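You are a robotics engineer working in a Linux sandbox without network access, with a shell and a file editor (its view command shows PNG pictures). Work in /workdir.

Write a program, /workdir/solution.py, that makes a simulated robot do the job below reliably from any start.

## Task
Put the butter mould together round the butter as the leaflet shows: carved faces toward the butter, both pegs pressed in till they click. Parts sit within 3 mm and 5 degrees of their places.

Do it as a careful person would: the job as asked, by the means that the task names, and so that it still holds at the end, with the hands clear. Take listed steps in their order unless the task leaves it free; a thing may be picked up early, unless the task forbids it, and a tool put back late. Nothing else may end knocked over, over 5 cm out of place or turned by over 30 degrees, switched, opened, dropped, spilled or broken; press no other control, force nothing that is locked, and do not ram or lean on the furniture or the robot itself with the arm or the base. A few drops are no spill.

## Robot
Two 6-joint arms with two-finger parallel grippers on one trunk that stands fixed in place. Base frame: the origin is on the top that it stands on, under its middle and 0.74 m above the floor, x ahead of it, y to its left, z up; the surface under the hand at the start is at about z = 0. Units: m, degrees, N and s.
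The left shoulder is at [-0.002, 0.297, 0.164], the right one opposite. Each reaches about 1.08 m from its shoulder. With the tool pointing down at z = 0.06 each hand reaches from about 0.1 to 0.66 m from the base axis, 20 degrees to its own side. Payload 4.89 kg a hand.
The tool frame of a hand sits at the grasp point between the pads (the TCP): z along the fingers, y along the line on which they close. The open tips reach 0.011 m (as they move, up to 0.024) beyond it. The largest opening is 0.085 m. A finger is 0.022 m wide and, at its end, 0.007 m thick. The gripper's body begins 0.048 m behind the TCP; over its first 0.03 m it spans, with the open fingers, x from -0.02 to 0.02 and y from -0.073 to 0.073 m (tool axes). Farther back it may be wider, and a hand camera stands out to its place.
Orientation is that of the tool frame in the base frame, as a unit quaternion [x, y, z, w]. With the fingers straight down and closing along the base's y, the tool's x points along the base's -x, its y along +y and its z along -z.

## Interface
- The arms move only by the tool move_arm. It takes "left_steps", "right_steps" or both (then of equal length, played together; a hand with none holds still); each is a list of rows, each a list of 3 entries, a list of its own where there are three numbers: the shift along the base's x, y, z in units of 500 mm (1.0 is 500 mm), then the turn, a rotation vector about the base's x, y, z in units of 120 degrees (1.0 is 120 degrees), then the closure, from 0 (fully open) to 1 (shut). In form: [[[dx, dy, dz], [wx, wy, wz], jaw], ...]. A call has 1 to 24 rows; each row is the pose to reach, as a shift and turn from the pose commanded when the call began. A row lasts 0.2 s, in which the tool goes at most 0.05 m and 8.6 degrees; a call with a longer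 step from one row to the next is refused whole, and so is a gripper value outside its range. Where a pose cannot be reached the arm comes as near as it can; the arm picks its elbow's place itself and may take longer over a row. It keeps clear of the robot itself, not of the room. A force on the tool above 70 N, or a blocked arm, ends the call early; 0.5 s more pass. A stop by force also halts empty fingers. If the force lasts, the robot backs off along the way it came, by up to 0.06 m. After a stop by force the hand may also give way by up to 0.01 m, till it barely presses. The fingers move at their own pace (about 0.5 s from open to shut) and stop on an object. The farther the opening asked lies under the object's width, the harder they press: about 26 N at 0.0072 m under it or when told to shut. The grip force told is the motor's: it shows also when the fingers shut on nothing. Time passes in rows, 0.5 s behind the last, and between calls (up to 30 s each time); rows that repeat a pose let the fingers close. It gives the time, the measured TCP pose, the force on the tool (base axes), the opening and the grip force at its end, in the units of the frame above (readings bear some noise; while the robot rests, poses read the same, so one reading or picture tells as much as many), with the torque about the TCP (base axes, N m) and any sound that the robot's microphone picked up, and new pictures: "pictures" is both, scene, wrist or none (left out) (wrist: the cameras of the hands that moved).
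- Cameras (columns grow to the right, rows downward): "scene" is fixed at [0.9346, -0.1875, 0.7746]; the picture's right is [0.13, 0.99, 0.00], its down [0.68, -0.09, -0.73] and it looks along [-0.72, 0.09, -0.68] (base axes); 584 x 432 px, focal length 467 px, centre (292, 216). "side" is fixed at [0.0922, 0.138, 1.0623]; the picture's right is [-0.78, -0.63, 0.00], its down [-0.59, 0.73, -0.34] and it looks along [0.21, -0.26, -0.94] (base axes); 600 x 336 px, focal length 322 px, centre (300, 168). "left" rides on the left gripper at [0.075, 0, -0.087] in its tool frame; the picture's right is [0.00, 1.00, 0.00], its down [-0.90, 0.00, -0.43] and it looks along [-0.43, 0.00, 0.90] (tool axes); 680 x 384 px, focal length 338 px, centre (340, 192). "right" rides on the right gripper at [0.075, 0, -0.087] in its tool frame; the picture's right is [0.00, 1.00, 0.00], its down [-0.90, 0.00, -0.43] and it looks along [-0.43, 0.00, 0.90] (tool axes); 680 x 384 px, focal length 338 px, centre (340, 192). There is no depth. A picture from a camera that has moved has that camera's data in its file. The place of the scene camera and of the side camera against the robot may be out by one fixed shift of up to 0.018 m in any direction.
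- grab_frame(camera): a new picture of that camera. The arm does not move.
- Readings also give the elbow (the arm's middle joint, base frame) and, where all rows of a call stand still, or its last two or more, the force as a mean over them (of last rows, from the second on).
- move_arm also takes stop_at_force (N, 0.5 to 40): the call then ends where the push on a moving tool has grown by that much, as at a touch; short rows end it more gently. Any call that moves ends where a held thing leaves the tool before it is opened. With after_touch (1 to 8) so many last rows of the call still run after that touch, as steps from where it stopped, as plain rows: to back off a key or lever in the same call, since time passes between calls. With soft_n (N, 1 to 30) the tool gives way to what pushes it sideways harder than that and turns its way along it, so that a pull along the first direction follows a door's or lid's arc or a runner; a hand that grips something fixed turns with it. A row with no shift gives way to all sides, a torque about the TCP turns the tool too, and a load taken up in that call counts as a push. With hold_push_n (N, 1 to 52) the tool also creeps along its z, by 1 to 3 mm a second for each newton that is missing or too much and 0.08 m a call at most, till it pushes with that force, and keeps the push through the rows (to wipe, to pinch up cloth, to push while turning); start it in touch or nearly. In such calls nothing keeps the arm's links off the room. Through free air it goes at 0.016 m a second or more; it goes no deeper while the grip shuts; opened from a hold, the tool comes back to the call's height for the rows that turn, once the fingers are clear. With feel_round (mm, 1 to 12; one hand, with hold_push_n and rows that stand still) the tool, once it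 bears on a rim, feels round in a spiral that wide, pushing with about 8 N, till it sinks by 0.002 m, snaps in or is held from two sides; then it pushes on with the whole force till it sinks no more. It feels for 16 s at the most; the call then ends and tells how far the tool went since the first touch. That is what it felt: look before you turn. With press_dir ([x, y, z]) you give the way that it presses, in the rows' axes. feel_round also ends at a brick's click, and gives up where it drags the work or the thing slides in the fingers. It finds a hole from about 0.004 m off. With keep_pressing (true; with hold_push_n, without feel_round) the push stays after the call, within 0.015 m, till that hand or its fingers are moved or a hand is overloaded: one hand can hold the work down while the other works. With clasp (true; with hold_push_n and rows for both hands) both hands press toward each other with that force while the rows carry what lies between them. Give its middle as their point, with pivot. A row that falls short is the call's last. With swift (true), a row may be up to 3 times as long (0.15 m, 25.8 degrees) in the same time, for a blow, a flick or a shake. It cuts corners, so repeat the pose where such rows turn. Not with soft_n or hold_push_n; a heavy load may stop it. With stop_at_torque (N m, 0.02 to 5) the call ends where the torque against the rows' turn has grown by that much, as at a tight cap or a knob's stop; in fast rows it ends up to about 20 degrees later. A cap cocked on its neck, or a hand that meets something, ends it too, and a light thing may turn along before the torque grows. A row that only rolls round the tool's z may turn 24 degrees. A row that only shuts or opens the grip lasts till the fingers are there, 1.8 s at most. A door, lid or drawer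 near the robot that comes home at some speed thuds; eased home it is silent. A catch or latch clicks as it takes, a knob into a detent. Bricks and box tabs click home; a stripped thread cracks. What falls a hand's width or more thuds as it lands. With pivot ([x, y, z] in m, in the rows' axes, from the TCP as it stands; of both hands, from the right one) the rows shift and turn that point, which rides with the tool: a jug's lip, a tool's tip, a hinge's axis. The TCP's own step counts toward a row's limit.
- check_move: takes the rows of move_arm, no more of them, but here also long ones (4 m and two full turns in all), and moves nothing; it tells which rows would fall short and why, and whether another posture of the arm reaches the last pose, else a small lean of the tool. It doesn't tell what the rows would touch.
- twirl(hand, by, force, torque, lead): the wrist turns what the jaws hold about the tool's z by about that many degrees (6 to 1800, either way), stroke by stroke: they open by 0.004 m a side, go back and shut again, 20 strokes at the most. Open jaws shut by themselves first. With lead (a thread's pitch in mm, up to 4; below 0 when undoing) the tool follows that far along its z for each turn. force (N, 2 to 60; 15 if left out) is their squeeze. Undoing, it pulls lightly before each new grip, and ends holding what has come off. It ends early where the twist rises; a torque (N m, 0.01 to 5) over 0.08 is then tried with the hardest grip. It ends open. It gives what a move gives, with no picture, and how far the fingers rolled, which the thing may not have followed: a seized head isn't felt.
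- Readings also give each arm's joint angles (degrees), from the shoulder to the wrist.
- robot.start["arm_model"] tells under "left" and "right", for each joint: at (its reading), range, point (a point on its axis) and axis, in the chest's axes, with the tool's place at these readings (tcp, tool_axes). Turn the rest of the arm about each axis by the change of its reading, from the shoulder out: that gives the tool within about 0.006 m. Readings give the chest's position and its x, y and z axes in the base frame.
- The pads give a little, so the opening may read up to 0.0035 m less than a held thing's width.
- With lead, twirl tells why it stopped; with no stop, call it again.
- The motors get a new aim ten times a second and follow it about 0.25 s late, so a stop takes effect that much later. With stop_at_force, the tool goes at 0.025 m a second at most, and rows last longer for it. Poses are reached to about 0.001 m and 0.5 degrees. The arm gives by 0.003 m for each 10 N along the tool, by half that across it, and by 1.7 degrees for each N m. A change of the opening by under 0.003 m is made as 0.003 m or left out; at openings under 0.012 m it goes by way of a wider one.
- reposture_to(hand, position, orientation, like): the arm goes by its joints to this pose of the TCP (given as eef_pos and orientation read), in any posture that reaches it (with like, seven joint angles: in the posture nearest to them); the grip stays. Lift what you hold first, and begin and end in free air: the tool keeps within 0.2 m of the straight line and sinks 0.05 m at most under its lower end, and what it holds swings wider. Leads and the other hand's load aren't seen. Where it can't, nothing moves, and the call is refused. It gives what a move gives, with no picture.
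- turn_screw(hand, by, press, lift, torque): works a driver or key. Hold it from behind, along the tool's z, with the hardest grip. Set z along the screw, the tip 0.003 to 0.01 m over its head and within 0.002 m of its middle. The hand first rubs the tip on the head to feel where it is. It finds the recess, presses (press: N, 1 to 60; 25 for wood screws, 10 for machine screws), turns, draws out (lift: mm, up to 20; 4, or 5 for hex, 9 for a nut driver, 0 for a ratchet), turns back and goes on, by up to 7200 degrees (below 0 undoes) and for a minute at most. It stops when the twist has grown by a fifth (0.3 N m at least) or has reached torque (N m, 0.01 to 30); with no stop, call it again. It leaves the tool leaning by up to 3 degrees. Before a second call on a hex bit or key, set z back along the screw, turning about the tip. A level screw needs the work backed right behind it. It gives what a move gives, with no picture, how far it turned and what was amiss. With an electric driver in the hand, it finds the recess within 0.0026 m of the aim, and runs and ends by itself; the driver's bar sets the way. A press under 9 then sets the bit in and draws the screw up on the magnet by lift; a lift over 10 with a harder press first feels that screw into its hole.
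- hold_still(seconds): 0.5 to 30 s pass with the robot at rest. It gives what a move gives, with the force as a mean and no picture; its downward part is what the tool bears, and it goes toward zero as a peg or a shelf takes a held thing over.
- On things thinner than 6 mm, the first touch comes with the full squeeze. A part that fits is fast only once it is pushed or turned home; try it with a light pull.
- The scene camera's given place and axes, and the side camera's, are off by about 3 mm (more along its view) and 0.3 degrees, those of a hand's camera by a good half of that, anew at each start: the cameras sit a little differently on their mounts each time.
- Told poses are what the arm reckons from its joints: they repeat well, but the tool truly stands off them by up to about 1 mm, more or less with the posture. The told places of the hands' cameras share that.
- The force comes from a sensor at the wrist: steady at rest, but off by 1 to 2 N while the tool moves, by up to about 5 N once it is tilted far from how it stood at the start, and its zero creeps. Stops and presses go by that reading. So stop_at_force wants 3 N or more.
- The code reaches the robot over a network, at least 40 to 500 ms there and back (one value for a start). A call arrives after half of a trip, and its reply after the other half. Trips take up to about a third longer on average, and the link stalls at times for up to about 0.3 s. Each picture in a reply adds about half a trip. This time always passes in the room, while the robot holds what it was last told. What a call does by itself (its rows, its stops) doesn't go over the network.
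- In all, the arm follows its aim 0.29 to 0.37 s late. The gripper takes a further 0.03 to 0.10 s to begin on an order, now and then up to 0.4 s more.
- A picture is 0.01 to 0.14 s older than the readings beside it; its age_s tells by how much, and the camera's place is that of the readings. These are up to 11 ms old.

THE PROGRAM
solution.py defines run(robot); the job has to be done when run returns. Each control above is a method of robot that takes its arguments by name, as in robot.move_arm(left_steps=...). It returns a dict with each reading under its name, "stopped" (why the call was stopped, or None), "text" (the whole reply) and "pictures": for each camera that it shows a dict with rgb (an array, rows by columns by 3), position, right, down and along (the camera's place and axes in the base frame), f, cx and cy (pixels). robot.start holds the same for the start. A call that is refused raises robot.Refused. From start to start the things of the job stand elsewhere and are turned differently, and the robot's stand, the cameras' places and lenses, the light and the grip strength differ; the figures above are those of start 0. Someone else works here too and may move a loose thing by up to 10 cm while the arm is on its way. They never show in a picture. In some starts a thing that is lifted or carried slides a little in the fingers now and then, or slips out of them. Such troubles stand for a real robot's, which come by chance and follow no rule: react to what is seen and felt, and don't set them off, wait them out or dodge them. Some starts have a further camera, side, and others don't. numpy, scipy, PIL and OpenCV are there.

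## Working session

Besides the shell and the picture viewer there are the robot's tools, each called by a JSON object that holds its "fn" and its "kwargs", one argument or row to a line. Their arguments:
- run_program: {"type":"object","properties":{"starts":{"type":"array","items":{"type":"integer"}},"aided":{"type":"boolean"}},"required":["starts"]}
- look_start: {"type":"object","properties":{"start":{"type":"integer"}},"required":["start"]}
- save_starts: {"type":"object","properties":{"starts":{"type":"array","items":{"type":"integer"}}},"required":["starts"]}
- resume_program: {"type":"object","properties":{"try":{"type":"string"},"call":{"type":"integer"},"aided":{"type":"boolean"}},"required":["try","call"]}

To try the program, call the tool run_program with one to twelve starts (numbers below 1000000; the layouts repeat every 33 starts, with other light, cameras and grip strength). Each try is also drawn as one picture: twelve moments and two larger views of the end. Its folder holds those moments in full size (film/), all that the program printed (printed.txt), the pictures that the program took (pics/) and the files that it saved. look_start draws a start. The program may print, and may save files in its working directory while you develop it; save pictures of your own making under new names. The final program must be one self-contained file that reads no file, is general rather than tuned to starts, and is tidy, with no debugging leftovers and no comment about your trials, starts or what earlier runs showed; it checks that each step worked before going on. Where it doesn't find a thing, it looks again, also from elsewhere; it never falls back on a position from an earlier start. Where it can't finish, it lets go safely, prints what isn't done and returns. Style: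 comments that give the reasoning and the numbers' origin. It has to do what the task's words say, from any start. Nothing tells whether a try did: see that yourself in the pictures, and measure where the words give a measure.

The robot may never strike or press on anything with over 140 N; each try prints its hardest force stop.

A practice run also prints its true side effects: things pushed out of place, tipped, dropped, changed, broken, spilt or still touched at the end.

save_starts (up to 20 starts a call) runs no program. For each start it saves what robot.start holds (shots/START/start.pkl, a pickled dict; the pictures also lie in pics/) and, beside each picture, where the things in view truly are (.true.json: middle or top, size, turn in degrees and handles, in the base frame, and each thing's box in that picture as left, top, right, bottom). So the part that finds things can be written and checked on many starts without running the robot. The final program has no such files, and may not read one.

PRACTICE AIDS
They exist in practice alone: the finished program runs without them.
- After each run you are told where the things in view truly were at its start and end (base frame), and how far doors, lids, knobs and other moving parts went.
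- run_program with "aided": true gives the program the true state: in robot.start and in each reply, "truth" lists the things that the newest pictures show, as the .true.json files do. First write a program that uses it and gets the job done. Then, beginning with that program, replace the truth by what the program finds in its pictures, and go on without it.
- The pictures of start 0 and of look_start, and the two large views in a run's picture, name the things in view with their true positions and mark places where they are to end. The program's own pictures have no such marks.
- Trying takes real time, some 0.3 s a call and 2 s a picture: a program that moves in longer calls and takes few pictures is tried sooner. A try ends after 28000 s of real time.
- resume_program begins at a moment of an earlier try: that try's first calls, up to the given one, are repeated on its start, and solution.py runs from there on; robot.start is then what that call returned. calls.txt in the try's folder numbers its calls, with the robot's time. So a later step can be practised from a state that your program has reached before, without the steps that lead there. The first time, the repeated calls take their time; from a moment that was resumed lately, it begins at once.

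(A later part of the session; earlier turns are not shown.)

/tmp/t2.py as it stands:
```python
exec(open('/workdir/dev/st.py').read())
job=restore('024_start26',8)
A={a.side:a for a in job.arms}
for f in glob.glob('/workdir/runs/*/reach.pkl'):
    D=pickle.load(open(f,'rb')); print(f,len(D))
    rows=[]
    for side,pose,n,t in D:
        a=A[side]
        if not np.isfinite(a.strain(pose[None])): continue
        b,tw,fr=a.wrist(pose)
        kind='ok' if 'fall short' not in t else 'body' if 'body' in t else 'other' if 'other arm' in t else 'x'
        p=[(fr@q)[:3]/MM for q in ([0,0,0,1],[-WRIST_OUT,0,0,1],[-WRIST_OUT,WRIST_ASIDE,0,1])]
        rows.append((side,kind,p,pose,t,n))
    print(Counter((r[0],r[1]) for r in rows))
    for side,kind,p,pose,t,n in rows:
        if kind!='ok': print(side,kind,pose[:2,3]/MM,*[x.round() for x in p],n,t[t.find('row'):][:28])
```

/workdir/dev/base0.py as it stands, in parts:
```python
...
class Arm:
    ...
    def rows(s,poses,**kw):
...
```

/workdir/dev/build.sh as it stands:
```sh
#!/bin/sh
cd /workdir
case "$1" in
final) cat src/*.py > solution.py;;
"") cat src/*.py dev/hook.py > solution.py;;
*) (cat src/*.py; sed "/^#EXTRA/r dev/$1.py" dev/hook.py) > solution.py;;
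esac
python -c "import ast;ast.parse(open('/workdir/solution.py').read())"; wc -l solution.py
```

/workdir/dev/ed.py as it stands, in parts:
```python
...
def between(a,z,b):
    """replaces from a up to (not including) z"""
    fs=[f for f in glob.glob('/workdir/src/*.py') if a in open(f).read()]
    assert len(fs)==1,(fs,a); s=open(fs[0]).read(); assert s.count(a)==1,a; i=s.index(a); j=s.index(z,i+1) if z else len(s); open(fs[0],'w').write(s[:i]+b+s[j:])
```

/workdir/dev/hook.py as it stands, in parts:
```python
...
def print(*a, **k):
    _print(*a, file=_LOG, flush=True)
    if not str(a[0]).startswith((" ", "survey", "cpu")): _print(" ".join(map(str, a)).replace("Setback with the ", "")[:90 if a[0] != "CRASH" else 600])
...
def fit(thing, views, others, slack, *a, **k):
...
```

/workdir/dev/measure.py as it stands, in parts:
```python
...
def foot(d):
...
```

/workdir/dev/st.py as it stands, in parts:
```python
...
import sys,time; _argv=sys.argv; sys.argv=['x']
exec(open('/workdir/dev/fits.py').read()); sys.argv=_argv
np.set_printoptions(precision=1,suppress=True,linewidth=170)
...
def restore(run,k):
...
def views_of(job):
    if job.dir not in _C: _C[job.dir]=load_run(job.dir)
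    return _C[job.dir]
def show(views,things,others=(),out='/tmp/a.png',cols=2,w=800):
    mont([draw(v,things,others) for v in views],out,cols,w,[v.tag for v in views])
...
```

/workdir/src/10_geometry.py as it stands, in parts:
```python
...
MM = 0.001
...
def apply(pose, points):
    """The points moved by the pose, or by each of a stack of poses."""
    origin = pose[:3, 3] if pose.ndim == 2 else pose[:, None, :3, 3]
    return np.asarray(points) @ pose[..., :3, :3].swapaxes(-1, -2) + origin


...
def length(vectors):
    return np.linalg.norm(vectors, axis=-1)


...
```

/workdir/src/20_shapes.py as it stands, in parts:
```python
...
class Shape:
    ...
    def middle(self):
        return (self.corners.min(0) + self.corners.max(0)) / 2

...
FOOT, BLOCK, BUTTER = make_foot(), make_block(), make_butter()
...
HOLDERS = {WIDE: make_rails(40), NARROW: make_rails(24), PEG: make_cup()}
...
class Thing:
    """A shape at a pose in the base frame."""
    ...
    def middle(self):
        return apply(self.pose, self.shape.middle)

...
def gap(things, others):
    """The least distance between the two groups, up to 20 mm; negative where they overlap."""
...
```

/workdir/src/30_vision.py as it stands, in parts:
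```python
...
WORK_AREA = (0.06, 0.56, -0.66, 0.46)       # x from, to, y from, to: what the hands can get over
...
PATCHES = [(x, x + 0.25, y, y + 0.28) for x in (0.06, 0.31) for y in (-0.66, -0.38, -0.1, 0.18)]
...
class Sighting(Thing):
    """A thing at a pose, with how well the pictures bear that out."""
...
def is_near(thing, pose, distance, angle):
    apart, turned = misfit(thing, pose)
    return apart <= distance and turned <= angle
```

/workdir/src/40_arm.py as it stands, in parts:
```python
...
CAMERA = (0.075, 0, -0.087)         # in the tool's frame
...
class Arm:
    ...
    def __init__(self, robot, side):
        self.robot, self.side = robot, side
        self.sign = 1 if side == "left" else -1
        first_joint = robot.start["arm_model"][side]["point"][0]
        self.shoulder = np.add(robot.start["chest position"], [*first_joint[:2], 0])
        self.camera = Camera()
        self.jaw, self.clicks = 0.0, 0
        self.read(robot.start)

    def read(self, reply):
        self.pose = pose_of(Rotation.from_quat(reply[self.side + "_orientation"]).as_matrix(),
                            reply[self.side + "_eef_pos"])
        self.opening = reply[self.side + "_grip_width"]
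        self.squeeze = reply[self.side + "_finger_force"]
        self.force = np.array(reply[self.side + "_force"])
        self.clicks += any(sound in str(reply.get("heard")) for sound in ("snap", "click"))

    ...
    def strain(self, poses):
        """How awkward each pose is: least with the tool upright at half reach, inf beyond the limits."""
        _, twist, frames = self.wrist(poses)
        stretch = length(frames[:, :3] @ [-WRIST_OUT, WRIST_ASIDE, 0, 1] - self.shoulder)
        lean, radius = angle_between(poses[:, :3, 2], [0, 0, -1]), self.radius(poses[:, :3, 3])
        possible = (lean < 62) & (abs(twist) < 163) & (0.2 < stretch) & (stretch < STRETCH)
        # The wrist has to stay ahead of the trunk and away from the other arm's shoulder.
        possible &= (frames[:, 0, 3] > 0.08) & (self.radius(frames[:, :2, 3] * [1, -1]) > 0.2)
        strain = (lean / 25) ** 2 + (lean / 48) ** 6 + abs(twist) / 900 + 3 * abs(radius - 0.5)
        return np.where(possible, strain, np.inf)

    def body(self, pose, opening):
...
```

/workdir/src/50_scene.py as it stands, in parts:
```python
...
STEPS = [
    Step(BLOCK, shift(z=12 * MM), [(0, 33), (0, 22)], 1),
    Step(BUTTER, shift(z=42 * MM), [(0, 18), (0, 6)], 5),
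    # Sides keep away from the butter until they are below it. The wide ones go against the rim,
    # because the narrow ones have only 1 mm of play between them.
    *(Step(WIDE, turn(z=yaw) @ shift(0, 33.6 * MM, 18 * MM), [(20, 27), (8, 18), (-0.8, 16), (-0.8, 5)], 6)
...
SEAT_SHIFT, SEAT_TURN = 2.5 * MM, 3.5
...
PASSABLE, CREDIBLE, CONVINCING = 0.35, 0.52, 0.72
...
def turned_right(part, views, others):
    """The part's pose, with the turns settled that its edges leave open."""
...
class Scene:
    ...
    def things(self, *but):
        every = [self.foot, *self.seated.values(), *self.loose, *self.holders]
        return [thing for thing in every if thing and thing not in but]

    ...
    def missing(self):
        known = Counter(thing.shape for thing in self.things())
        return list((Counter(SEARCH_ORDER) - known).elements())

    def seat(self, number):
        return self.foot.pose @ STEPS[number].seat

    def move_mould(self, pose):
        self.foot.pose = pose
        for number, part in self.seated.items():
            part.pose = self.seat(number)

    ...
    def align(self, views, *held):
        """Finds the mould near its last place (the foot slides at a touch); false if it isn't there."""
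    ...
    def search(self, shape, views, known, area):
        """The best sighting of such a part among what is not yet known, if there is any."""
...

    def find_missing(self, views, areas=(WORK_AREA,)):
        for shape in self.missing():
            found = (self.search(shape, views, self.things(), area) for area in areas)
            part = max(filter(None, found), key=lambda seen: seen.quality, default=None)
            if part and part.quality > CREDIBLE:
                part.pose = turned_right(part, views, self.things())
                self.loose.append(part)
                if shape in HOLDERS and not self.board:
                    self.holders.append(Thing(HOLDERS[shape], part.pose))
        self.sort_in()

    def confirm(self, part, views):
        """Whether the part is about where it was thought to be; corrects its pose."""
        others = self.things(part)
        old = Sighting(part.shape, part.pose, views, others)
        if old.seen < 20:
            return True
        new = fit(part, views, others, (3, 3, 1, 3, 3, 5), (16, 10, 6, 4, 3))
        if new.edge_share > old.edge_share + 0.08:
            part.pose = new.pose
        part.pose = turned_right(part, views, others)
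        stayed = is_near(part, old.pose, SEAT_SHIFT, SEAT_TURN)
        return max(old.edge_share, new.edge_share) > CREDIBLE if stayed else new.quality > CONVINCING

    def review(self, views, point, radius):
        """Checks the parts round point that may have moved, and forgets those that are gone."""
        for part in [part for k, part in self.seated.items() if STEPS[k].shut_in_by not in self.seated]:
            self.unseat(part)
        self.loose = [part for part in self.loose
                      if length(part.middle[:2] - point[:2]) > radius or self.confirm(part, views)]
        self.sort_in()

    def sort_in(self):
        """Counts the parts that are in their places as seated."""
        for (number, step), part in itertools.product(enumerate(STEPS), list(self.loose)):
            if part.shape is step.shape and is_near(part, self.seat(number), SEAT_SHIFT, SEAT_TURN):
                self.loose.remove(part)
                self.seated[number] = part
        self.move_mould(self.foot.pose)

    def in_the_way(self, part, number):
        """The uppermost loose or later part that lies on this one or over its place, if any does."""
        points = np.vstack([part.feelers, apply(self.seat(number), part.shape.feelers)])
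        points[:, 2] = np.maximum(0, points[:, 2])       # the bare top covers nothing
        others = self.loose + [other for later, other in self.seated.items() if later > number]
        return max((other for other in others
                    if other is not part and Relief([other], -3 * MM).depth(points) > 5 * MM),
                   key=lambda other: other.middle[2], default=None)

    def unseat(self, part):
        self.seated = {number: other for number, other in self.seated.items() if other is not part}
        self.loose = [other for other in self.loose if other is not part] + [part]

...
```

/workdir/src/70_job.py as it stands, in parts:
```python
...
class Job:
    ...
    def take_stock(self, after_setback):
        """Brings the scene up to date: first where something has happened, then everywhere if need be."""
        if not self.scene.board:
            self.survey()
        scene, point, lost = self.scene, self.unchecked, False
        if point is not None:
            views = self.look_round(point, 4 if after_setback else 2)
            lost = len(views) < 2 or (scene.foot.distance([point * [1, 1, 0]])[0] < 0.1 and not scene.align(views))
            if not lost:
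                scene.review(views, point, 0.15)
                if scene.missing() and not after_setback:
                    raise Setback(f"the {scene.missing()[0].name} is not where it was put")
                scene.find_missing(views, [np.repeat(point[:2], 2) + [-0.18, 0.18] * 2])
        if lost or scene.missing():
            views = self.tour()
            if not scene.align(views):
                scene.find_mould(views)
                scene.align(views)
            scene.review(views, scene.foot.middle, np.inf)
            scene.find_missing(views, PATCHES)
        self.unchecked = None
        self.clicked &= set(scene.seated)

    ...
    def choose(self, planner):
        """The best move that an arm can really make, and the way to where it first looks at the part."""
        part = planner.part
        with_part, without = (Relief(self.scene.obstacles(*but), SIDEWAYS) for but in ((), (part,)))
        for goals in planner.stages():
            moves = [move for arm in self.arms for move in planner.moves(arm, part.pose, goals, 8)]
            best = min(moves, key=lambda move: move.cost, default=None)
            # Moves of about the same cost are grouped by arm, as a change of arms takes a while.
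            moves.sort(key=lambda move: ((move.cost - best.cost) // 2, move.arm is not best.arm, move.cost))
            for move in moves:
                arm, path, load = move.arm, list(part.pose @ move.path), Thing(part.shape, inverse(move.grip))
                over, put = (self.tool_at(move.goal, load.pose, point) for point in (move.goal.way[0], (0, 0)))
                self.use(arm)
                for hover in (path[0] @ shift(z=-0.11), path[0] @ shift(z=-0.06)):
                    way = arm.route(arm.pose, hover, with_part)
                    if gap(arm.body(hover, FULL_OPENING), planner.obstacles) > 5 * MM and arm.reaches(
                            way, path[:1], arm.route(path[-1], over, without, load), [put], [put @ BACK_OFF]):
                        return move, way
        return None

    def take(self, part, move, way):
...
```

```bash
cd /workdir && sed -n 140,415p src/30_vision.py
```

```text
    covered = ((index[1:] > 0) & (depth[1:] < far - 3 * MM)).any(0)
    keep = (depth[0] > far - 0.5 * MM) & ~covered & (index[1:] == 0).any(0)
    keep &= outline | (crease & (span <= 4))        # creases are only told apart from close by
    if not keep.any():
        return np.zeros((0, 9))
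    first = index[1] == 0
    own = np.where(first, colour[1], colour[2])[keep]
    across = np.where(first[:, None], across, -across)[keep]        # now it points outward
    points, pixels, along, outline = points[keep], pixels[keep], along[keep], outline[keep]

    offsets = np.arange(-span - 2.5, span + 2.6, 0.5)
    line = pixels[:, None] + across[:, None] * offsets[:, None]
    tones = sum(sample(view.tones, line + k * along[:, None]) for k in (-1.5, 0, 1.5)) / 3
    mean = tones.mean(1, keepdims=True)
    step = (tones[:, 6:-4] - tones[:, 4:-6]) / length(mean)[..., None]
    # Shadows and grain change the brightness only, so an outline goes mostly by the change of tint.
    brighter = (step * unit(mean)).sum(2)
    strength = np.sqrt(length(step) ** 2 - np.where(outline, 0.9, 0.8)[:, None] * brighter ** 2)
    trust = np.full(strength.shape, 0.4)
    for tint in np.unique(own[outline]):
        rows = outline & (own == tint)
        belief = sample(view.belief[tint], line[rows])
        trust[rows] = (0.2 + 0.8 * belief[:, :-10]) * (1 - 0.8 * belief[:, 10:])

    offsets = offsets[5:-5]
    score = np.sqrt(strength) * trust * np.exp(-(offsets / span) ** 2)
    peaks = (strength[:, 1:-1] > strength[:, :-2]) & (strength[:, 1:-1] >= strength[:, 2:])
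    rows, best = np.arange(len(points)), (score[:, 1:-1] * peaks).argmax(1) + 1
    before, at, after = (strength[rows, best + k] for k in (-1, 0, 1))
    offset = offsets[best] + np.clip((after - before) / (2 * at - before - after + 1e-9), -1, 1) / 4
    weight = peaks.any(1) * trust[rows, best] * np.clip(at / 0.025 - 0.2, 0, 1)
    lever = np.stack([((view.project(points + 0.01 * MM * axis) - pixels) * across).sum(1)
                      for axis in np.eye(3)], 1) / (0.01 * MM)
    return np.c_[points, lever, offset, weight, outline]


def levers(matches, frame):
    """How the matches move with a shift (mm) and a turn (degrees) in the axes of frame."""
    arm, lever, axes = matches[:, :3] - frame[:3, 3], matches[:, 3:6], frame[:3, :3]
    return np.c_[lever @ axes * MM, np.cross(arm, lever) @ axes * DEG]


def nudge(change):
    return shift(*change[:3] * MM) @ turn(*change[3:])


def robust_step(jacobian, matches, span, stiffness, so_far):
    """One least squares step that ignores stray matches; stiffness pulls so_far back to zero."""
    step = np.zeros(len(so_far))
    for scale in (1.0, 0.6, 0.4, 0.3):
        left = matches[:, 6] - jacobian @ step
        weight = matches[:, 7] / (1 + (left / (scale * span)) ** 2) ** 2 * (2 / span) ** 2
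        normal = jacobian.T @ (jacobian * weight[:, None]) + np.diag(stiffness)
        step = np.linalg.solve(normal, jacobian.T @ (weight * matches[:, 6]) - stiffness * so_far)
    return step


class Sighting(Thing):
    """A thing at a pose, with how well the pictures bear that out."""

    def __init__(self, shape, pose, views, others):
        super().__init__(shape, pose)
        matches = np.vstack([match_edges(self, view, others, 4) for view in views])
        hits = np.minimum(1, matches[:, 7] / 0.35) * np.exp(-(matches[:, 6] / 1.5) ** 2)
        counts = np.where(matches[:, 8] > 0, 1, 0.15)
        self.seen = counts.sum()
        self.edge_share = hits @ counts / (self.seen + 3)
        self.colour_share = self.check_colours(views, others)

    def check_colours(self, views, others):
        """The share of it that has the right colour; a small red ledge counts as much as the rest."""
        points, distance, _ = self.shape.cloud
        points = apply(self.pose, points[distance < -0.8 * MM][:900])
        beliefs = {}
        for view in views:
            pixels = view.project(points)
            pixels = pixels[view.shows(pixels)]
            _, index, colour, _ = cast([self, *others], view.eye, view.rays(pixels))
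            for tint in np.unique(colour[index == 0]):
                spots = pixels[(index == 0) & (colour == tint)]
                beliefs.setdefault(tint, []).extend(sample(view.belief[tint], spots))
        counts = [min(len(each), 25) for each in beliefs.values()]
        return np.dot([np.mean(each) for each in beliefs.values()], counts) / (sum(counts) + 1e-9)

    @property
    def quality(self):
        return self.edge_share * min(1.0, self.colour_share / 0.7)


def fit(thing, views, others, slack, spans=(10, 6, 4, 3, 2), frame=None):
    """Moves the thing onto its edges in the views.

    slack says how far off it may well be: shifts (mm) and turns (degrees) in the axes of frame,
    which by default are the base's axes at its middle.
    """
    frame = shift(*thing.middle) if frame is None else frame
    within = inverse(frame) @ thing.pose
    change, stiffness = np.zeros(6), 1 / np.square(slack, dtype=float)
    for span in spans:
        moved = Thing(thing.shape, frame @ nudge(change) @ within)
        matches = np.vstack([match_edges(moved, view, others, span) for view in views])
        jacobian = levers(matches, frame @ shift(*change[:3] * MM))
        change += robust_step(jacobian, matches, span, stiffness, change)
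    return Sighting(thing.shape, frame @ nudge(change) @ within, views, others)


def standing(pose):
    """The pose, set upright on the board."""
    return shift(*pose[:2, 3], BOARD_TOP) @ turn(z=yaw_of(pose))


def calibrate(camera, views, things, others):
    """Finds the camera's mount error: the one with which views from all sides agree on the things."""
    # The mount is good to about 2 mm and 0.2 degrees; what stands on the board is level and at
    # its height, which fixes the one direction that turning the hand does not reveal.
    slack = [2, 2, 3, 0.2, 0.2, 0.2] + [4, 4, 0.05, 0.1, 0.1, 2] * len(things)
    change, stiffness = np.zeros(len(slack)), 1 / np.square(slack)
    for thing in things:
        thing.pose = standing(thing.pose)
    frames = [shift(*thing.middle) for thing in things]
    within = [inverse(frame) @ thing.pose for frame, thing in zip(frames, things)]
    camera.mount = np.eye(4)
    for span in (10, 6, 4, 3, 2, 2):
        blocks, found = [], []
        for view, (k, thing) in itertools.product(views, enumerate(things)):
            matches = match_edges(thing, view, [t for t in things + others if t is not thing], span)
            block = np.zeros((len(matches), len(slack)))
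            block[:, :6] = -levers(matches, view.pose)
            block[:, 6 * k + 6:6 * k + 12] = levers(matches, frames[k])
            blocks.append(block)
            found.append(matches)
        change += robust_step(np.vstack(blocks), np.vstack(found), span, stiffness, change)
        camera.mount = nudge(change[:6])
        for k, thing in enumerate(things):
            thing.pose = frames[k] @ nudge(change[6 * k + 6:6 * k + 12]) @ within[k]


def propose_upright(shape, views, known, area):
    """The likeliest upright poses in area: where the shape's colours fill it and end at its skin."""
    cell = 4 * MM
    pad = int((length(shape.corners).max() + 30 * MM) / cell)
    xs = np.arange(area[0] - pad * cell, area[1] + pad * cell, cell)
    ys = np.arange(area[2] - pad * cell, area[3] + pad * cell, cell)
    ground = np.stack([*np.meshgrid(xs, ys, indexing="ij"), np.zeros((len(xs), len(ys)))], 2)
    unexplained = [view.free * (1 - cv2.dilate(view.mask(known), np.ones((5, 5)))) for view in views]
    layers = {}

    def layer(tint, level):
        """How much the views agree on this colour, over the whole area at one height."""
        if (tint, level) not in layers:
            total, seen = 0.0, 0.3
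            for view, usable in zip(views, unexplained):
                pixels = view.project(ground + [0, 0, level * cell])
                weight = sample(usable, pixels)
                total, seen = total + weight * sample(view.belief[tint], pixels), seen + weight
            layers[tint, level] = total / seen
        return layers[tint, level]

    points, distance, colours = shape.cloud
    inside = np.flatnonzero(distance < -1.5 * MM)[:90]
    around = np.flatnonzero(abs(distance - 10 * MM) < 3 * MM)[:110]
    chosen = np.r_[inside, around]
    votes = np.r_[np.full(len(inside), 1 / len(inside)), np.full(len(around), -1 / len(around))]

    found = []
    for yaw in range(0, 360, 12):
        pose = shift(z=BOARD_TOP) @ turn(z=yaw)
        score = np.zeros((len(xs) - 2 * pad, len(ys) - 2 * pad), np.float32)
        cells = np.round(apply(pose, points[chosen]) / cell).astype(int)
        for (i, j, level), tint, vote in zip(cells, colours[chosen], votes.tolist()):
            score += vote * layer(tint, level)[pad + i:i - pad, pad + j:j - pad]
        for _ in range(3):
            i, j = np.unravel_index(score.argmax(), score.shape)
            found.append((score[i, j], Thing(shape, shift(xs[pad + i], ys[pad + j]) @ pose)))
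            score[max(0, i - 8):i + 9, max(0, j - 8):j + 9] = -1
    return best_apart([entry for entry in found if entry[0] > 0.1])


def propose_tumbled(shape, views, known, area, relief, random):
    """The likeliest poses of a part that may lie or lean anyhow, also on top of other things.

    Random poses climb toward those in which its outline covers the most of its own colours. What
    is hidden counts neither way, unless it would be buried in the relief.
    """
    points, normals, colours = (each[:150] for each in shape.skin)
    points, tints = points - shape.middle, np.unique(colours)
    channel = (colours[:, None] == tints) / np.sqrt((colours[:, None] == tints).mean(0))
    maps = [evidence(view, tints, known) for view in views]

    def score(axes, middles):
        where = (points @ axes.transpose(0, 2, 1) + middles[:, None]).astype(np.float32)
        facing, total = (normals @ axes.transpose(0, 2, 1)).astype(np.float32), 0.0
        buried = relief.depth(where[:, :, None]) > 3 * MM
        for view, image in zip(views, maps):
            values, to_eye = sample(image, view.project(where)), view.eye - where
            far = length(to_eye)
            gain = np.where(far < values[..., -1] + 5 * MM, (values[..., :-1] * channel).sum(2), -0.6 * buried)
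            total = total + (gain * np.maximum(0, (facing * to_eye).sum(2)) / far ** 3).sum(1)
        return total

    spots = random.uniform((area[0], area[2], 0), (area[1], area[3], 0.16), (200, 300, 3))
    promise = sum(sample(image, view.project(spots))[..., :-1].max(2) for view, image in zip(views, maps))
    spots = spots.reshape(-1, 3)[np.argsort(-promise.ravel())[:250]]
    axes = Rotation.random(4000, random).as_matrix()
    middles = random.choice(spots, 4000) - np.einsum("nij,nj->ni", axes, random.choice(points, 4000))
    scores = score(axes, middles)
    for count, tries, strides in ((200, 6, (8, 8, 6, 6, 5, 4, 4)), (32, 16, np.geomspace(5, 0.7, 14))):
        axes, middles, scores = (each[np.argsort(-scores)[:count]] for each in (axes, middles, scores))
        for stride in strides:
            steps = random.normal(0, stride * MM, (2, count * tries, 3))
            turns = Rotation.from_rotvec(steps[0] * 2 / shape.reach).as_matrix()
            new_axes, new_middles = turns @ axes.repeat(tries, 0), steps[1] + middles.repeat(tries, 0)
            new = score(new_axes, new_middles)
            best = new.reshape(count, tries).argmax(1) + np.arange(count) * tries
            best = best[new[best] > scores]
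            axes[best // tries], middles[best // tries] = new_axes[best], new_middles[best]
            scores[best // tries] = new[best]
    return best_apart([(value, Thing(shape, pose_of(turned, middle) @ shift(*-shape.middle)))
                       for value, turned, middle in zip(scores, axes, middles) if value > 0])


def evidence(view, tints, known):
    """For each pixel, how it speaks for something new of each tint, and how far the known is."""
    rows, columns = view.free.shape
    pixels = np.stack(np.meshgrid(np.arange(0.5, columns, 2), np.arange(0.5, rows, 2)), 2)
    rays = view.rays(pixels.reshape(-1, 2))
    depth, _, colour, _ = cast(known, view.eye, rays)
    depth = np.minimum(depth, view.eye[2] / np.maximum(0.1, -rays[:, 2]))
    depth, colour = (cv2.resize(np.float32(each).reshape(pixels.shape[:2]), (columns, rows),
                                interpolation=cv2.INTER_NEAREST) for each in (depth, colour))
    layers = []
    for tint in tints:
        explained = cv2.dilate(np.float32(colour == tint), np.ones((5, 5)))
        gain = np.minimum(view.belief[tint] - 0.35, 1 - explained) * view.free
        layers.append(cv2.GaussianBlur(gain, (0, 0), 2))
    return np.dstack([*layers, depth]).astype(np.float32)


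def best_apart(scored):
    """The five best of these (score, thing) that clearly differ."""
    best = []
    for _, thing in sorted(scored, key=lambda entry: -entry[0]):
        if len(best) < 5 and not any(is_near(thing, other.pose, 20 * MM, 30) for other in best):
            best.append(thing)
    return best


def find_board(views, others):
    """The largest blue patch at the board's height, turned so that its x points away from the robot."""
    ground = np.mgrid[0:0.7:0.004, -0.8:0.6:0.004, BOARD_TOP:1].squeeze().transpose(1, 2, 0)
    blue, seen = (sum(sample(view.free * weigh(view), view.project(ground)) for view in views)
                  for weigh in (lambda view: view.belief[BLUE], lambda view: 1))
    patches = cv2.morphologyEx(np.uint8(blue > 0.4 * seen), cv2.MORPH_OPEN, np.ones((5, 5)))
    count, labels, sizes, _ = cv2.connectedComponentsWithStats(patches)
    if count < 2:
        return None
    patch = ground[labels == 1 + sizes[1:, cv2.CC_STAT_AREA].argmax()]
    middle, (first, second), yaw = cv2.minAreaRect(np.float32(patch[:, :2]))
    yaw = (yaw + (first > second) * 90 + 90) % 180 - 90
    guess = Thing(BOARD, shift(*middle) @ turn(z=yaw))
    return fit(guess, views, others, (10, 10, 0.001, 0.001, 0.001, 15), (30, 20, 10, 6, 4))


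def misfit(thing, pose):
    """How far (m, degrees) the thing is from pose, allowing for its symmetry."""
    shape = thing.shape
    apart = length(thing.middle - apply(pose, shape.middle))
    if shape is PEG:
        return apart, angle_between(thing.pose[:3, 2], pose[:3, 2])
    return apart, min(length(turn_of(inverse(pose @ same) @ thing.pose)) for same in shape.alike)


def is_near(thing, pose, distance, angle):
    apart, turned = misfit(thing, pose)
    return apart <= distance and turned <= angle
```

```bash
cd /workdir && cat >> /tmp/t2.py <<'E'
    print('---')
    rows.sort(key=lambda r:min(length(x[:2]) for x in r[2]))
    for side,kind,p,pose,t,n in rows[:14]: print(side,kind,pose[:2,3]/MM,*[x.round() for x in p],[round(length(x[:2])) for x in p])
E
timeout 550 python /tmp/t2.py | sed -n '/---/,$p' | cut -c1-170
```

```text
---
left ok [254.  -15.9] [ 94. -77. 201.] [ 61.  17. 204.] [187.  62. 204.] [122, 63, 197]
left ok [131.3  11.8] [ 89. -34. 264.] [ 53.  59. 276.] [179. 106. 276.] [95, 80, 208]
right ok [268.1  -2.7] [105.  48. 201.] [ 67. -44. 193.] [192. -94. 193.] [115, 81, 214]
left ok [ 171.2 -102. ] [ 82. -20. 240.] [ 51.  63. 194.] [176. 110. 194.] [84, 81, 208]
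right ok [127.7 -81.8] [104.  37. 240.] [ 69. -47. 283.] [193. -98. 283.] [110, 83, 216]
left ok [280.3 -32.4] [121. -94. 201.] [ 84.  -1. 200.] [208.  49. 200.] [153, 84, 214]
right ok [128.6 116.2] [129. 116. 272.] [ 92.  23. 272.] [216. -26. 272.] [173, 95, 218]
right ok [287.9  -9.6] [124. 114. 158.] [ 91.  28. 198.] [215. -20. 198.] [168, 95, 216]
left ok [253.7  53.1] [ 97. -17. 201.] [ 59.  76. 203.] [182. 127. 203.] [99, 96, 223]
right ok [257.  -13.6] [ 88. -40. 201.] [  51. -120.  153.] [ 173. -176.  153.] [97, 130, 247]
left ok [144.2 -80.4] [144. -80. 272.] [102.  10. 272.] [224.  67. 272.] [165, 103, 233]
right ok [140.8  36.9] [141.  99. 264.] [102.  11. 288.] [225. -43. 288.] [173, 103, 229]
left ok [281.8  38.5] [150. -70. 201.] [107.  17. 224.] [228.  76. 224.] [166, 109, 240]
right ok [ 202.6 -185.5] [ 98. -50. 201.] [  56. -132.  241.] [ 176. -193.  241.] [110, 143, 261]
```

```bash
cd /workdir && python - <<'E'
import sys; sys.path.insert(0,'/workdir/dev'); from ed import *
between('''    def find_missing(self, views, areas=(WORK_AREA,)):''','''    def in_the_way(''','''    def find_missing(self, views, areas=(WORK_AREA,)):
        for shape in self.missing():
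            found = (self.search(shape, views, self.things(), area) for area in areas)
            part = max(filter(None, found), key=lambda seen: seen.quality, default=None)
            if part and part.quality > CREDIBLE:
                part.pose = turned_right(part, views, self.things())
                self.loose.append(part)
                if shape in HOLDERS and not self.board:
                    self.holders.append(Thing(HOLDERS[shape], part.pose))
        self.sort_in()

    def confirm(self, part, views):
        """Whether the part is about where it was thought to be; if so, corrects its pose."""
        others = self.things(part)
        old = Sighting(part.shape, part.pose, views, others)
        if old.seen < 20:
            return True
        new = fit(part, views, others, (3, 3, 1, 3, 3, 5), (16, 10, 6, 4, 3))
        pose = turned_right(new if new.edge_share > old.edge_share + 0.08 else old, views, others)
        stayed = is_near(part, pose, SEAT_SHIFT, SEAT_TURN)
        if max(old.edge_share, new.edge_share) > CREDIBLE if stayed else new.quality > CONVINCING:
            part.pose = pose
            return True
        return False

    def review(self, views, point, radius):
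        """Checks the parts round point that may have moved; forgets and returns those not seen there."""
        for part in [part for k, part in self.seated.items() if STEPS[k].shut_in_by not in self.seated]:
            self.unseat(part)
        gone = [part for part in self.loose
                if length(part.middle[:2] - point[:2]) < radius and not self.confirm(part, views)]
        self.loose = [part for part in self.loose if part not in gone]
        self.sort_in()
        return gone

    def recover(self, views, areas, gone):
        """Searches for as long as parts turn up, since each may be what hid another from sight."""
        count = None
        while count != (count := len(self.missing())):
            self.find_missing(views, areas)
            for part in gone if len(self.missing()) < count else ():
                alike = [other for other in self.things() if other.shape is part.shape]
                if part.shape in self.missing() and gap([part], alike) > 0 and self.confirm(part, views):
                    self.loose.append(part)

    def sort_in(self):
        """Counts the parts that are in their places as seated."""
        for (number, step), part in itertools.product(enumerate(STEPS), list(self.loose)):
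            if part.shape is step.shape and is_near(part, self.seat(number), SEAT_SHIFT, SEAT_TURN):
                self.loose.remove(part)
                self.seated[number] = part
        if 1 in self.seated and BLOCK in self.missing():        # the butter can only lie there on it
            self.seated[0] = Thing(BLOCK, self.seat(0))
        self.move_mould(self.foot.pose)

''')
rep('''                scene.review(views, point, 0.15)
''','''                gone = scene.review(views, point, 0.15)
''')
rep('''scene.find_missing(views, [np.repeat(point[:2], 2) + [-0.18, 0.18] * 2])''','''scene.recover(views, [np.repeat(point[:2], 2) + [-0.18, 0.18] * 2], gone)''')
rep('''            scene.review(views, scene.foot.middle, np.inf)
            scene.find_missing(views, PATCHES)
''','''            scene.recover(views, PATCHES, scene.review(views, scene.foot.middle, np.inf))
''')
rep('''        self.jaw, self.clicks = 0.0, 0
''','''        self.jaw, self.clicks = 0.0, 0
        self.doubtful = []          # the ends of moves that turned out to be beyond it
''')
rep('''        return np.where(possible, strain, np.inf)
''','''        marks = [(0, 0, 0), CAMERA]
        for pose in self.doubtful:
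            strain += 8 * (length(apply(poses, marks) - apply(pose, marks)).max(1) < 15 * MM)
        return np.where(possible, strain, np.inf)
''')
rep('''                        return move, way
''','''                        return move, way
                arm.doubtful += [path[0], put]
''')
E
grep -n "DROP narrow 16" -A22 runs/024_start27/log.txt | cut -c1-150
```

```text
(no output)
```

```bash
cd /workdir && grep -n "DROP narrow side 16" -A22 runs/024_start27/log.txt | cut -c1-150; cat dev/srch.py
```

```text
220:  DROP narrow side 16 21 [ 370.5 -162.3  233.6]
221-  Setback with the narrow side: DROP
222-       grip 16.0 -> 15.7 F0.0 [-0.4 -1.3  0.2]
223-   state 25 t 840.6 shot 93
224-       align foot v93-96 e0.62 c0.69 n1842 moved [ 0.1 -0.1 -0.2] [ 0.  -0.  -0.1]
225-       confirm butter v93-96 e0.38 c0.25 n130 moved [-0.1  0.6  0. ] [-0.6  0.2 -0.2]
226-       confirm wide side v93-96 e0.18 c0.38 n418 moved [ 1.1  3.1 -0.2] [ 1.   0.3 -0.8]
227-       confirm wide side v93-96 e0.83 c0.81 n369 moved [ 0.3 -0.1 -0.1] [-0.1 -0.2  0.1]
228-       confirm narrow side v93-96 e0.88 c0.82 n188 moved [-0.8 -0.1  0.1] [-0.4 -0.   0.1]
229-       search butter v93-96 e0.31 c0.81 n203 moved [ 0.  0. -0.] [0. 0. 0.]
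230-   found butter [ 543.6 -222.6   34. ] up [ 2.1 -4.  -8.9] yaw 55 q0.31 cpu4
231-       search wide side v93-96 e0.43 c0.77 n277 moved [-0. -0. -0.] [0. 0. 0.]
232-   found wide side [ 301.3 -135.1   79.7] up [-0.  -2.9  9.6] yaw 90 q0.43 cpu6
233-       search narrow side v93-96 e0.83 c0.94 n177 moved [ 0. -0. -0.] [0. 0. 0.]
234-   found narrow side [ 324.  -111.2  114.2] up [-1.  -9.7  2.2] yaw 66 q0.83 cpu4
235-       align foot v97-106 e0.70 c0.74 n2775 moved [-0.5 -0.3  0.2] [ 0.  -0.   0.1]
236-       confirm hoop v97-106 e0.89 c0.96 n1285 moved [-0.1  0.  -0.3] [-0.  -0.2  0. ]
237-       confirm plunger v97-106 e0.91 c0.98 n450 moved [-0.   0.2 -0.4] [-0.1 -0.2  0. ]
238-       confirm peg v97-106 e0.88 c0.87 n217 moved [ 0.3 -0.3 -0.2] [ 0.2 -0.  -0. ]
239-       confirm peg v97-106 e0.85 c0.85 n230 moved [-0.3 -0.   0.3] [-0.   0.1  0. ]
240-       confirm narrow side v97-106 e0.79 c0.95 n389 moved [-0.4 -0.5 -0.4] [ 0.3 -0.1 -0. ]
241-       confirm rosette block v97-106 e0.32 c0.33 n68 moved [-1.3 -1.5  0.2] [ 0.2 -0.2  0.6]
242-       confirm wide side v97-106 e0.82 c0.74 n669 moved [ 0.6 -0.   0. ] [-0.1  0.1  0.2]
# regression test of Scene.search on all recorded drops: srch.py [name filter] [seeds]
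exec(open('/workdir/dev/st.py').read())
import re
def cases(pattern):
    for run in sorted(glob.glob('/workdir/runs/0*')):
        if os.path.basename(run)<'017' or not os.path.exists(run+'/states.pkl') or not os.path.exists(run+'/log.txt'): continue
        st=None; done=set()
        for l in open(run+'/log.txt'):
            m=re.match(r'\s+state (\d+)',l)
            if m: st=int(m[1])
            m=re.match(r'\s+search (.*) v(\d+)-(\d+)',l)
            if m and st is not None and re.search(pattern,m[1]+' '+os.path.basename(run)) and m[1]!='foot': yield os.path.basename(run),st,m[1],int(m[2]),int(m[3])
def setup(run,st,name,a,b):
    job=restore(run,st); sc=job.scene
    for k in list(_C):
        if k!=job.dir: del _C[k]
    V,F=views_of(job)
    f=[f for f in F if f[0]=='search' and f[1]==name and f[4]==list(range(a,b+1))][0]
    known=[Thing(SH[n],p) for n,p in f[5] if n not in('rails','cup')]+sc.holders
    area=WORK_AREA if b-a>4 else np.repeat(job.unchecked[:2],2)+[-0.18,0.18]*2
    T=[np.array(t['centre']) for v in V[a:b+1] for t in (v.truth or []) if NAMES.get(t['name']) is SH[name]]
    return job,V[a:b+1],known,area,Thing(SH[name],f[3]),T
if __name__=='__main__' and len(sys.argv)>1:
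    for c in cases(sys.argv[1]):
        job,views,known,area,old,T=setup(*c); out=[]; t=time.time()
        for seed in range(int(sys.argv[2])):
            job.scene.random=np.random.default_rng(seed); r=job.scene.search(old.shape,views,known,area)
            out.append(f"q{r.quality:.2f}/{min([length(r.middle-x) for x in T] or [0])/MM:.0f}{'=' if is_near(r,old.pose,4*MM,8) else '?'}" if r else 'none')
        [v.__dict__.pop(k,0) for v in views for k in ('belief','tones')]
        print(*c,*out,f'{(time.time()-t)/len(out):.0f}s',flush=True)
```

```bash
cd /workdir && python - <<'E'
import sys; sys.path.insert(0,'/workdir/dev'); from ed import *
between('''    def recover(self, views, areas, gone):''','''    def sort_in(''','''    def recover(self, views, areas, gone):
        """Searches for as long as parts turn up, since each may be what hid another from sight."""
        before = self.missing()
        self.find_missing(views, areas)
        if self.missing() != before:
            for part in gone:
                alike = [other for other in self.things() if other.shape is part.shape]
                if part.shape in self.missing() and gap([part], alike) > 0 and self.confirm(part, views):
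                    self.loose.append(part)
            self.recover(views, areas, gone)

''')
E
cat > /tmp/t1.py <<'E'
exec(open('/workdir/dev/st.py').read())
job=restore('024_start27',25); sc=job.scene
V=views_of(job)[0]; views=V[93:97]; point=job.unchecked; t=time.time()
print(sc.align(views), [s.name for s in sc.missing()])
gone=sc.review(views,point,.15); print([p.shape.name for p in gone])
print([gap([p],[p])/MM for p in gone])
sc.recover(views,[np.repeat(point[:2], 2) + [-0.18, 0.18] * 2],gone)
print([s.name for s in sc.missing()],sorted(sc.seated),time.time()-t)
for p in sc.loose: print(p.shape.name,p.middle/MM,p.pose[2,:3]*10)
show(views,sc.loose)
E
timeout 550 python /tmp/t1.py
```

```text
True ['narrow side']
['butter', 'wide side']
[np.float64(-7.886751345941467), np.float64(-0.20000000000008467)]
[] [0, 1, 3, 4] 19.4530508518219
hoop [244.3 149.4  20. ] [-0.  -0.1 10. ]
plunger [188.1 -55.3  43.6] [-0.  0. 10.]
peg [ 339.6 -415.1   64. ] [ 0.  0. 10.]
peg [ 339.6 -314.6   63.7] [ 0.  0. 10.]
narrow side [ 324.  -111.2  114.2] [-1.  -9.7  2.2]
wide side [ 303.5 -135.    73.6] [ 0.  -2.7  9.6]
```

View /tmp/a.png

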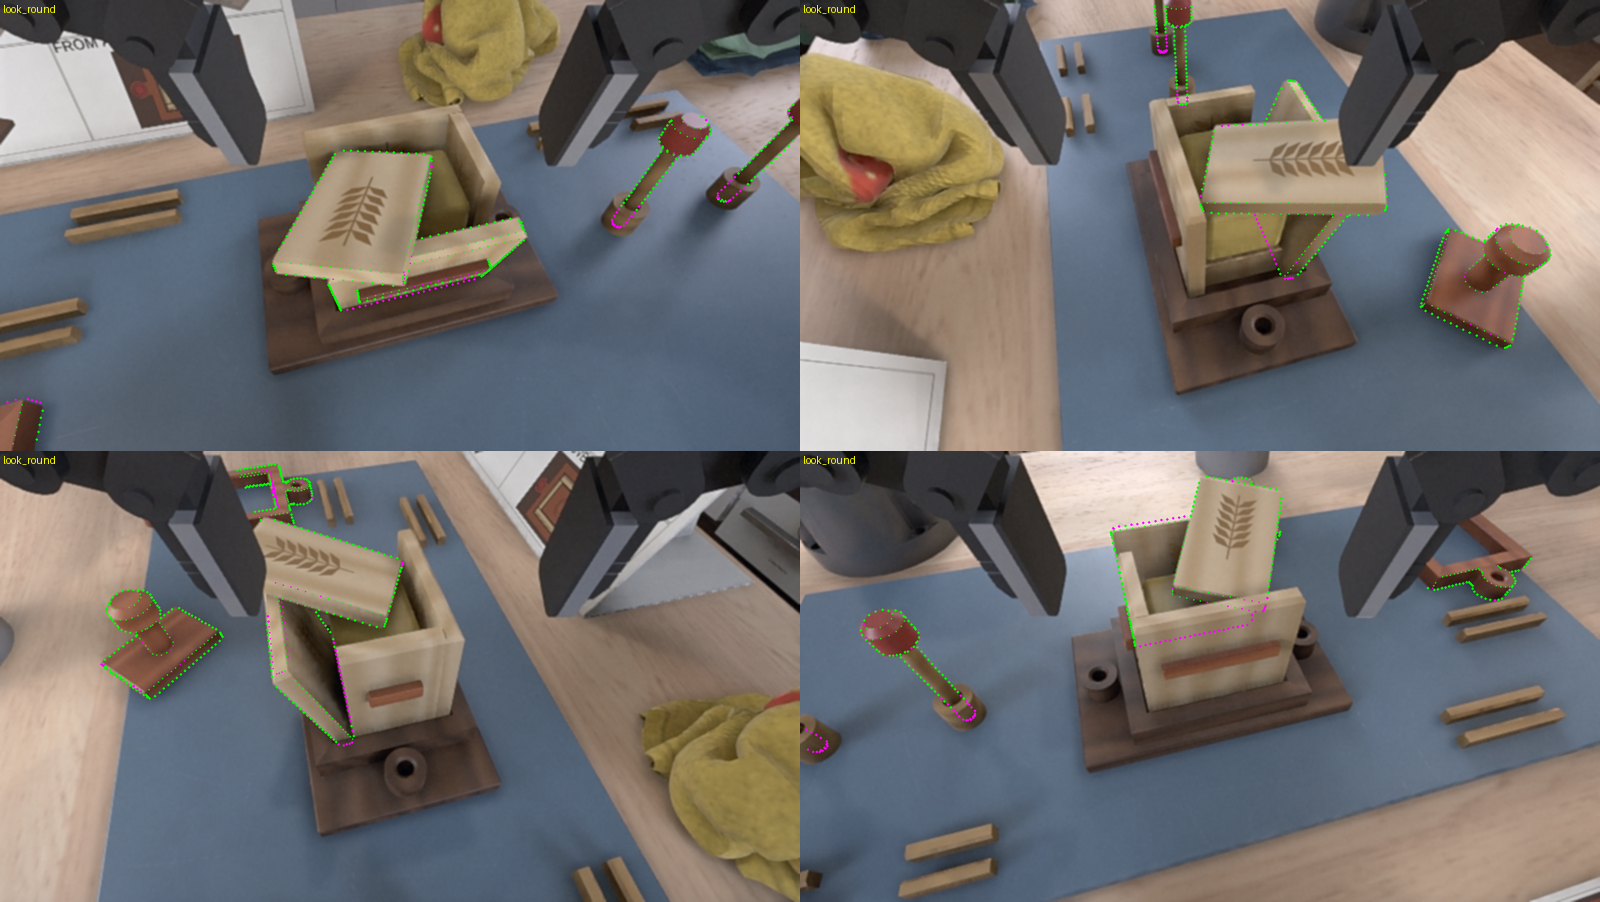

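```bash
cd /workdir; dev/build.sh drops
```

```text
2085 solution.py
```

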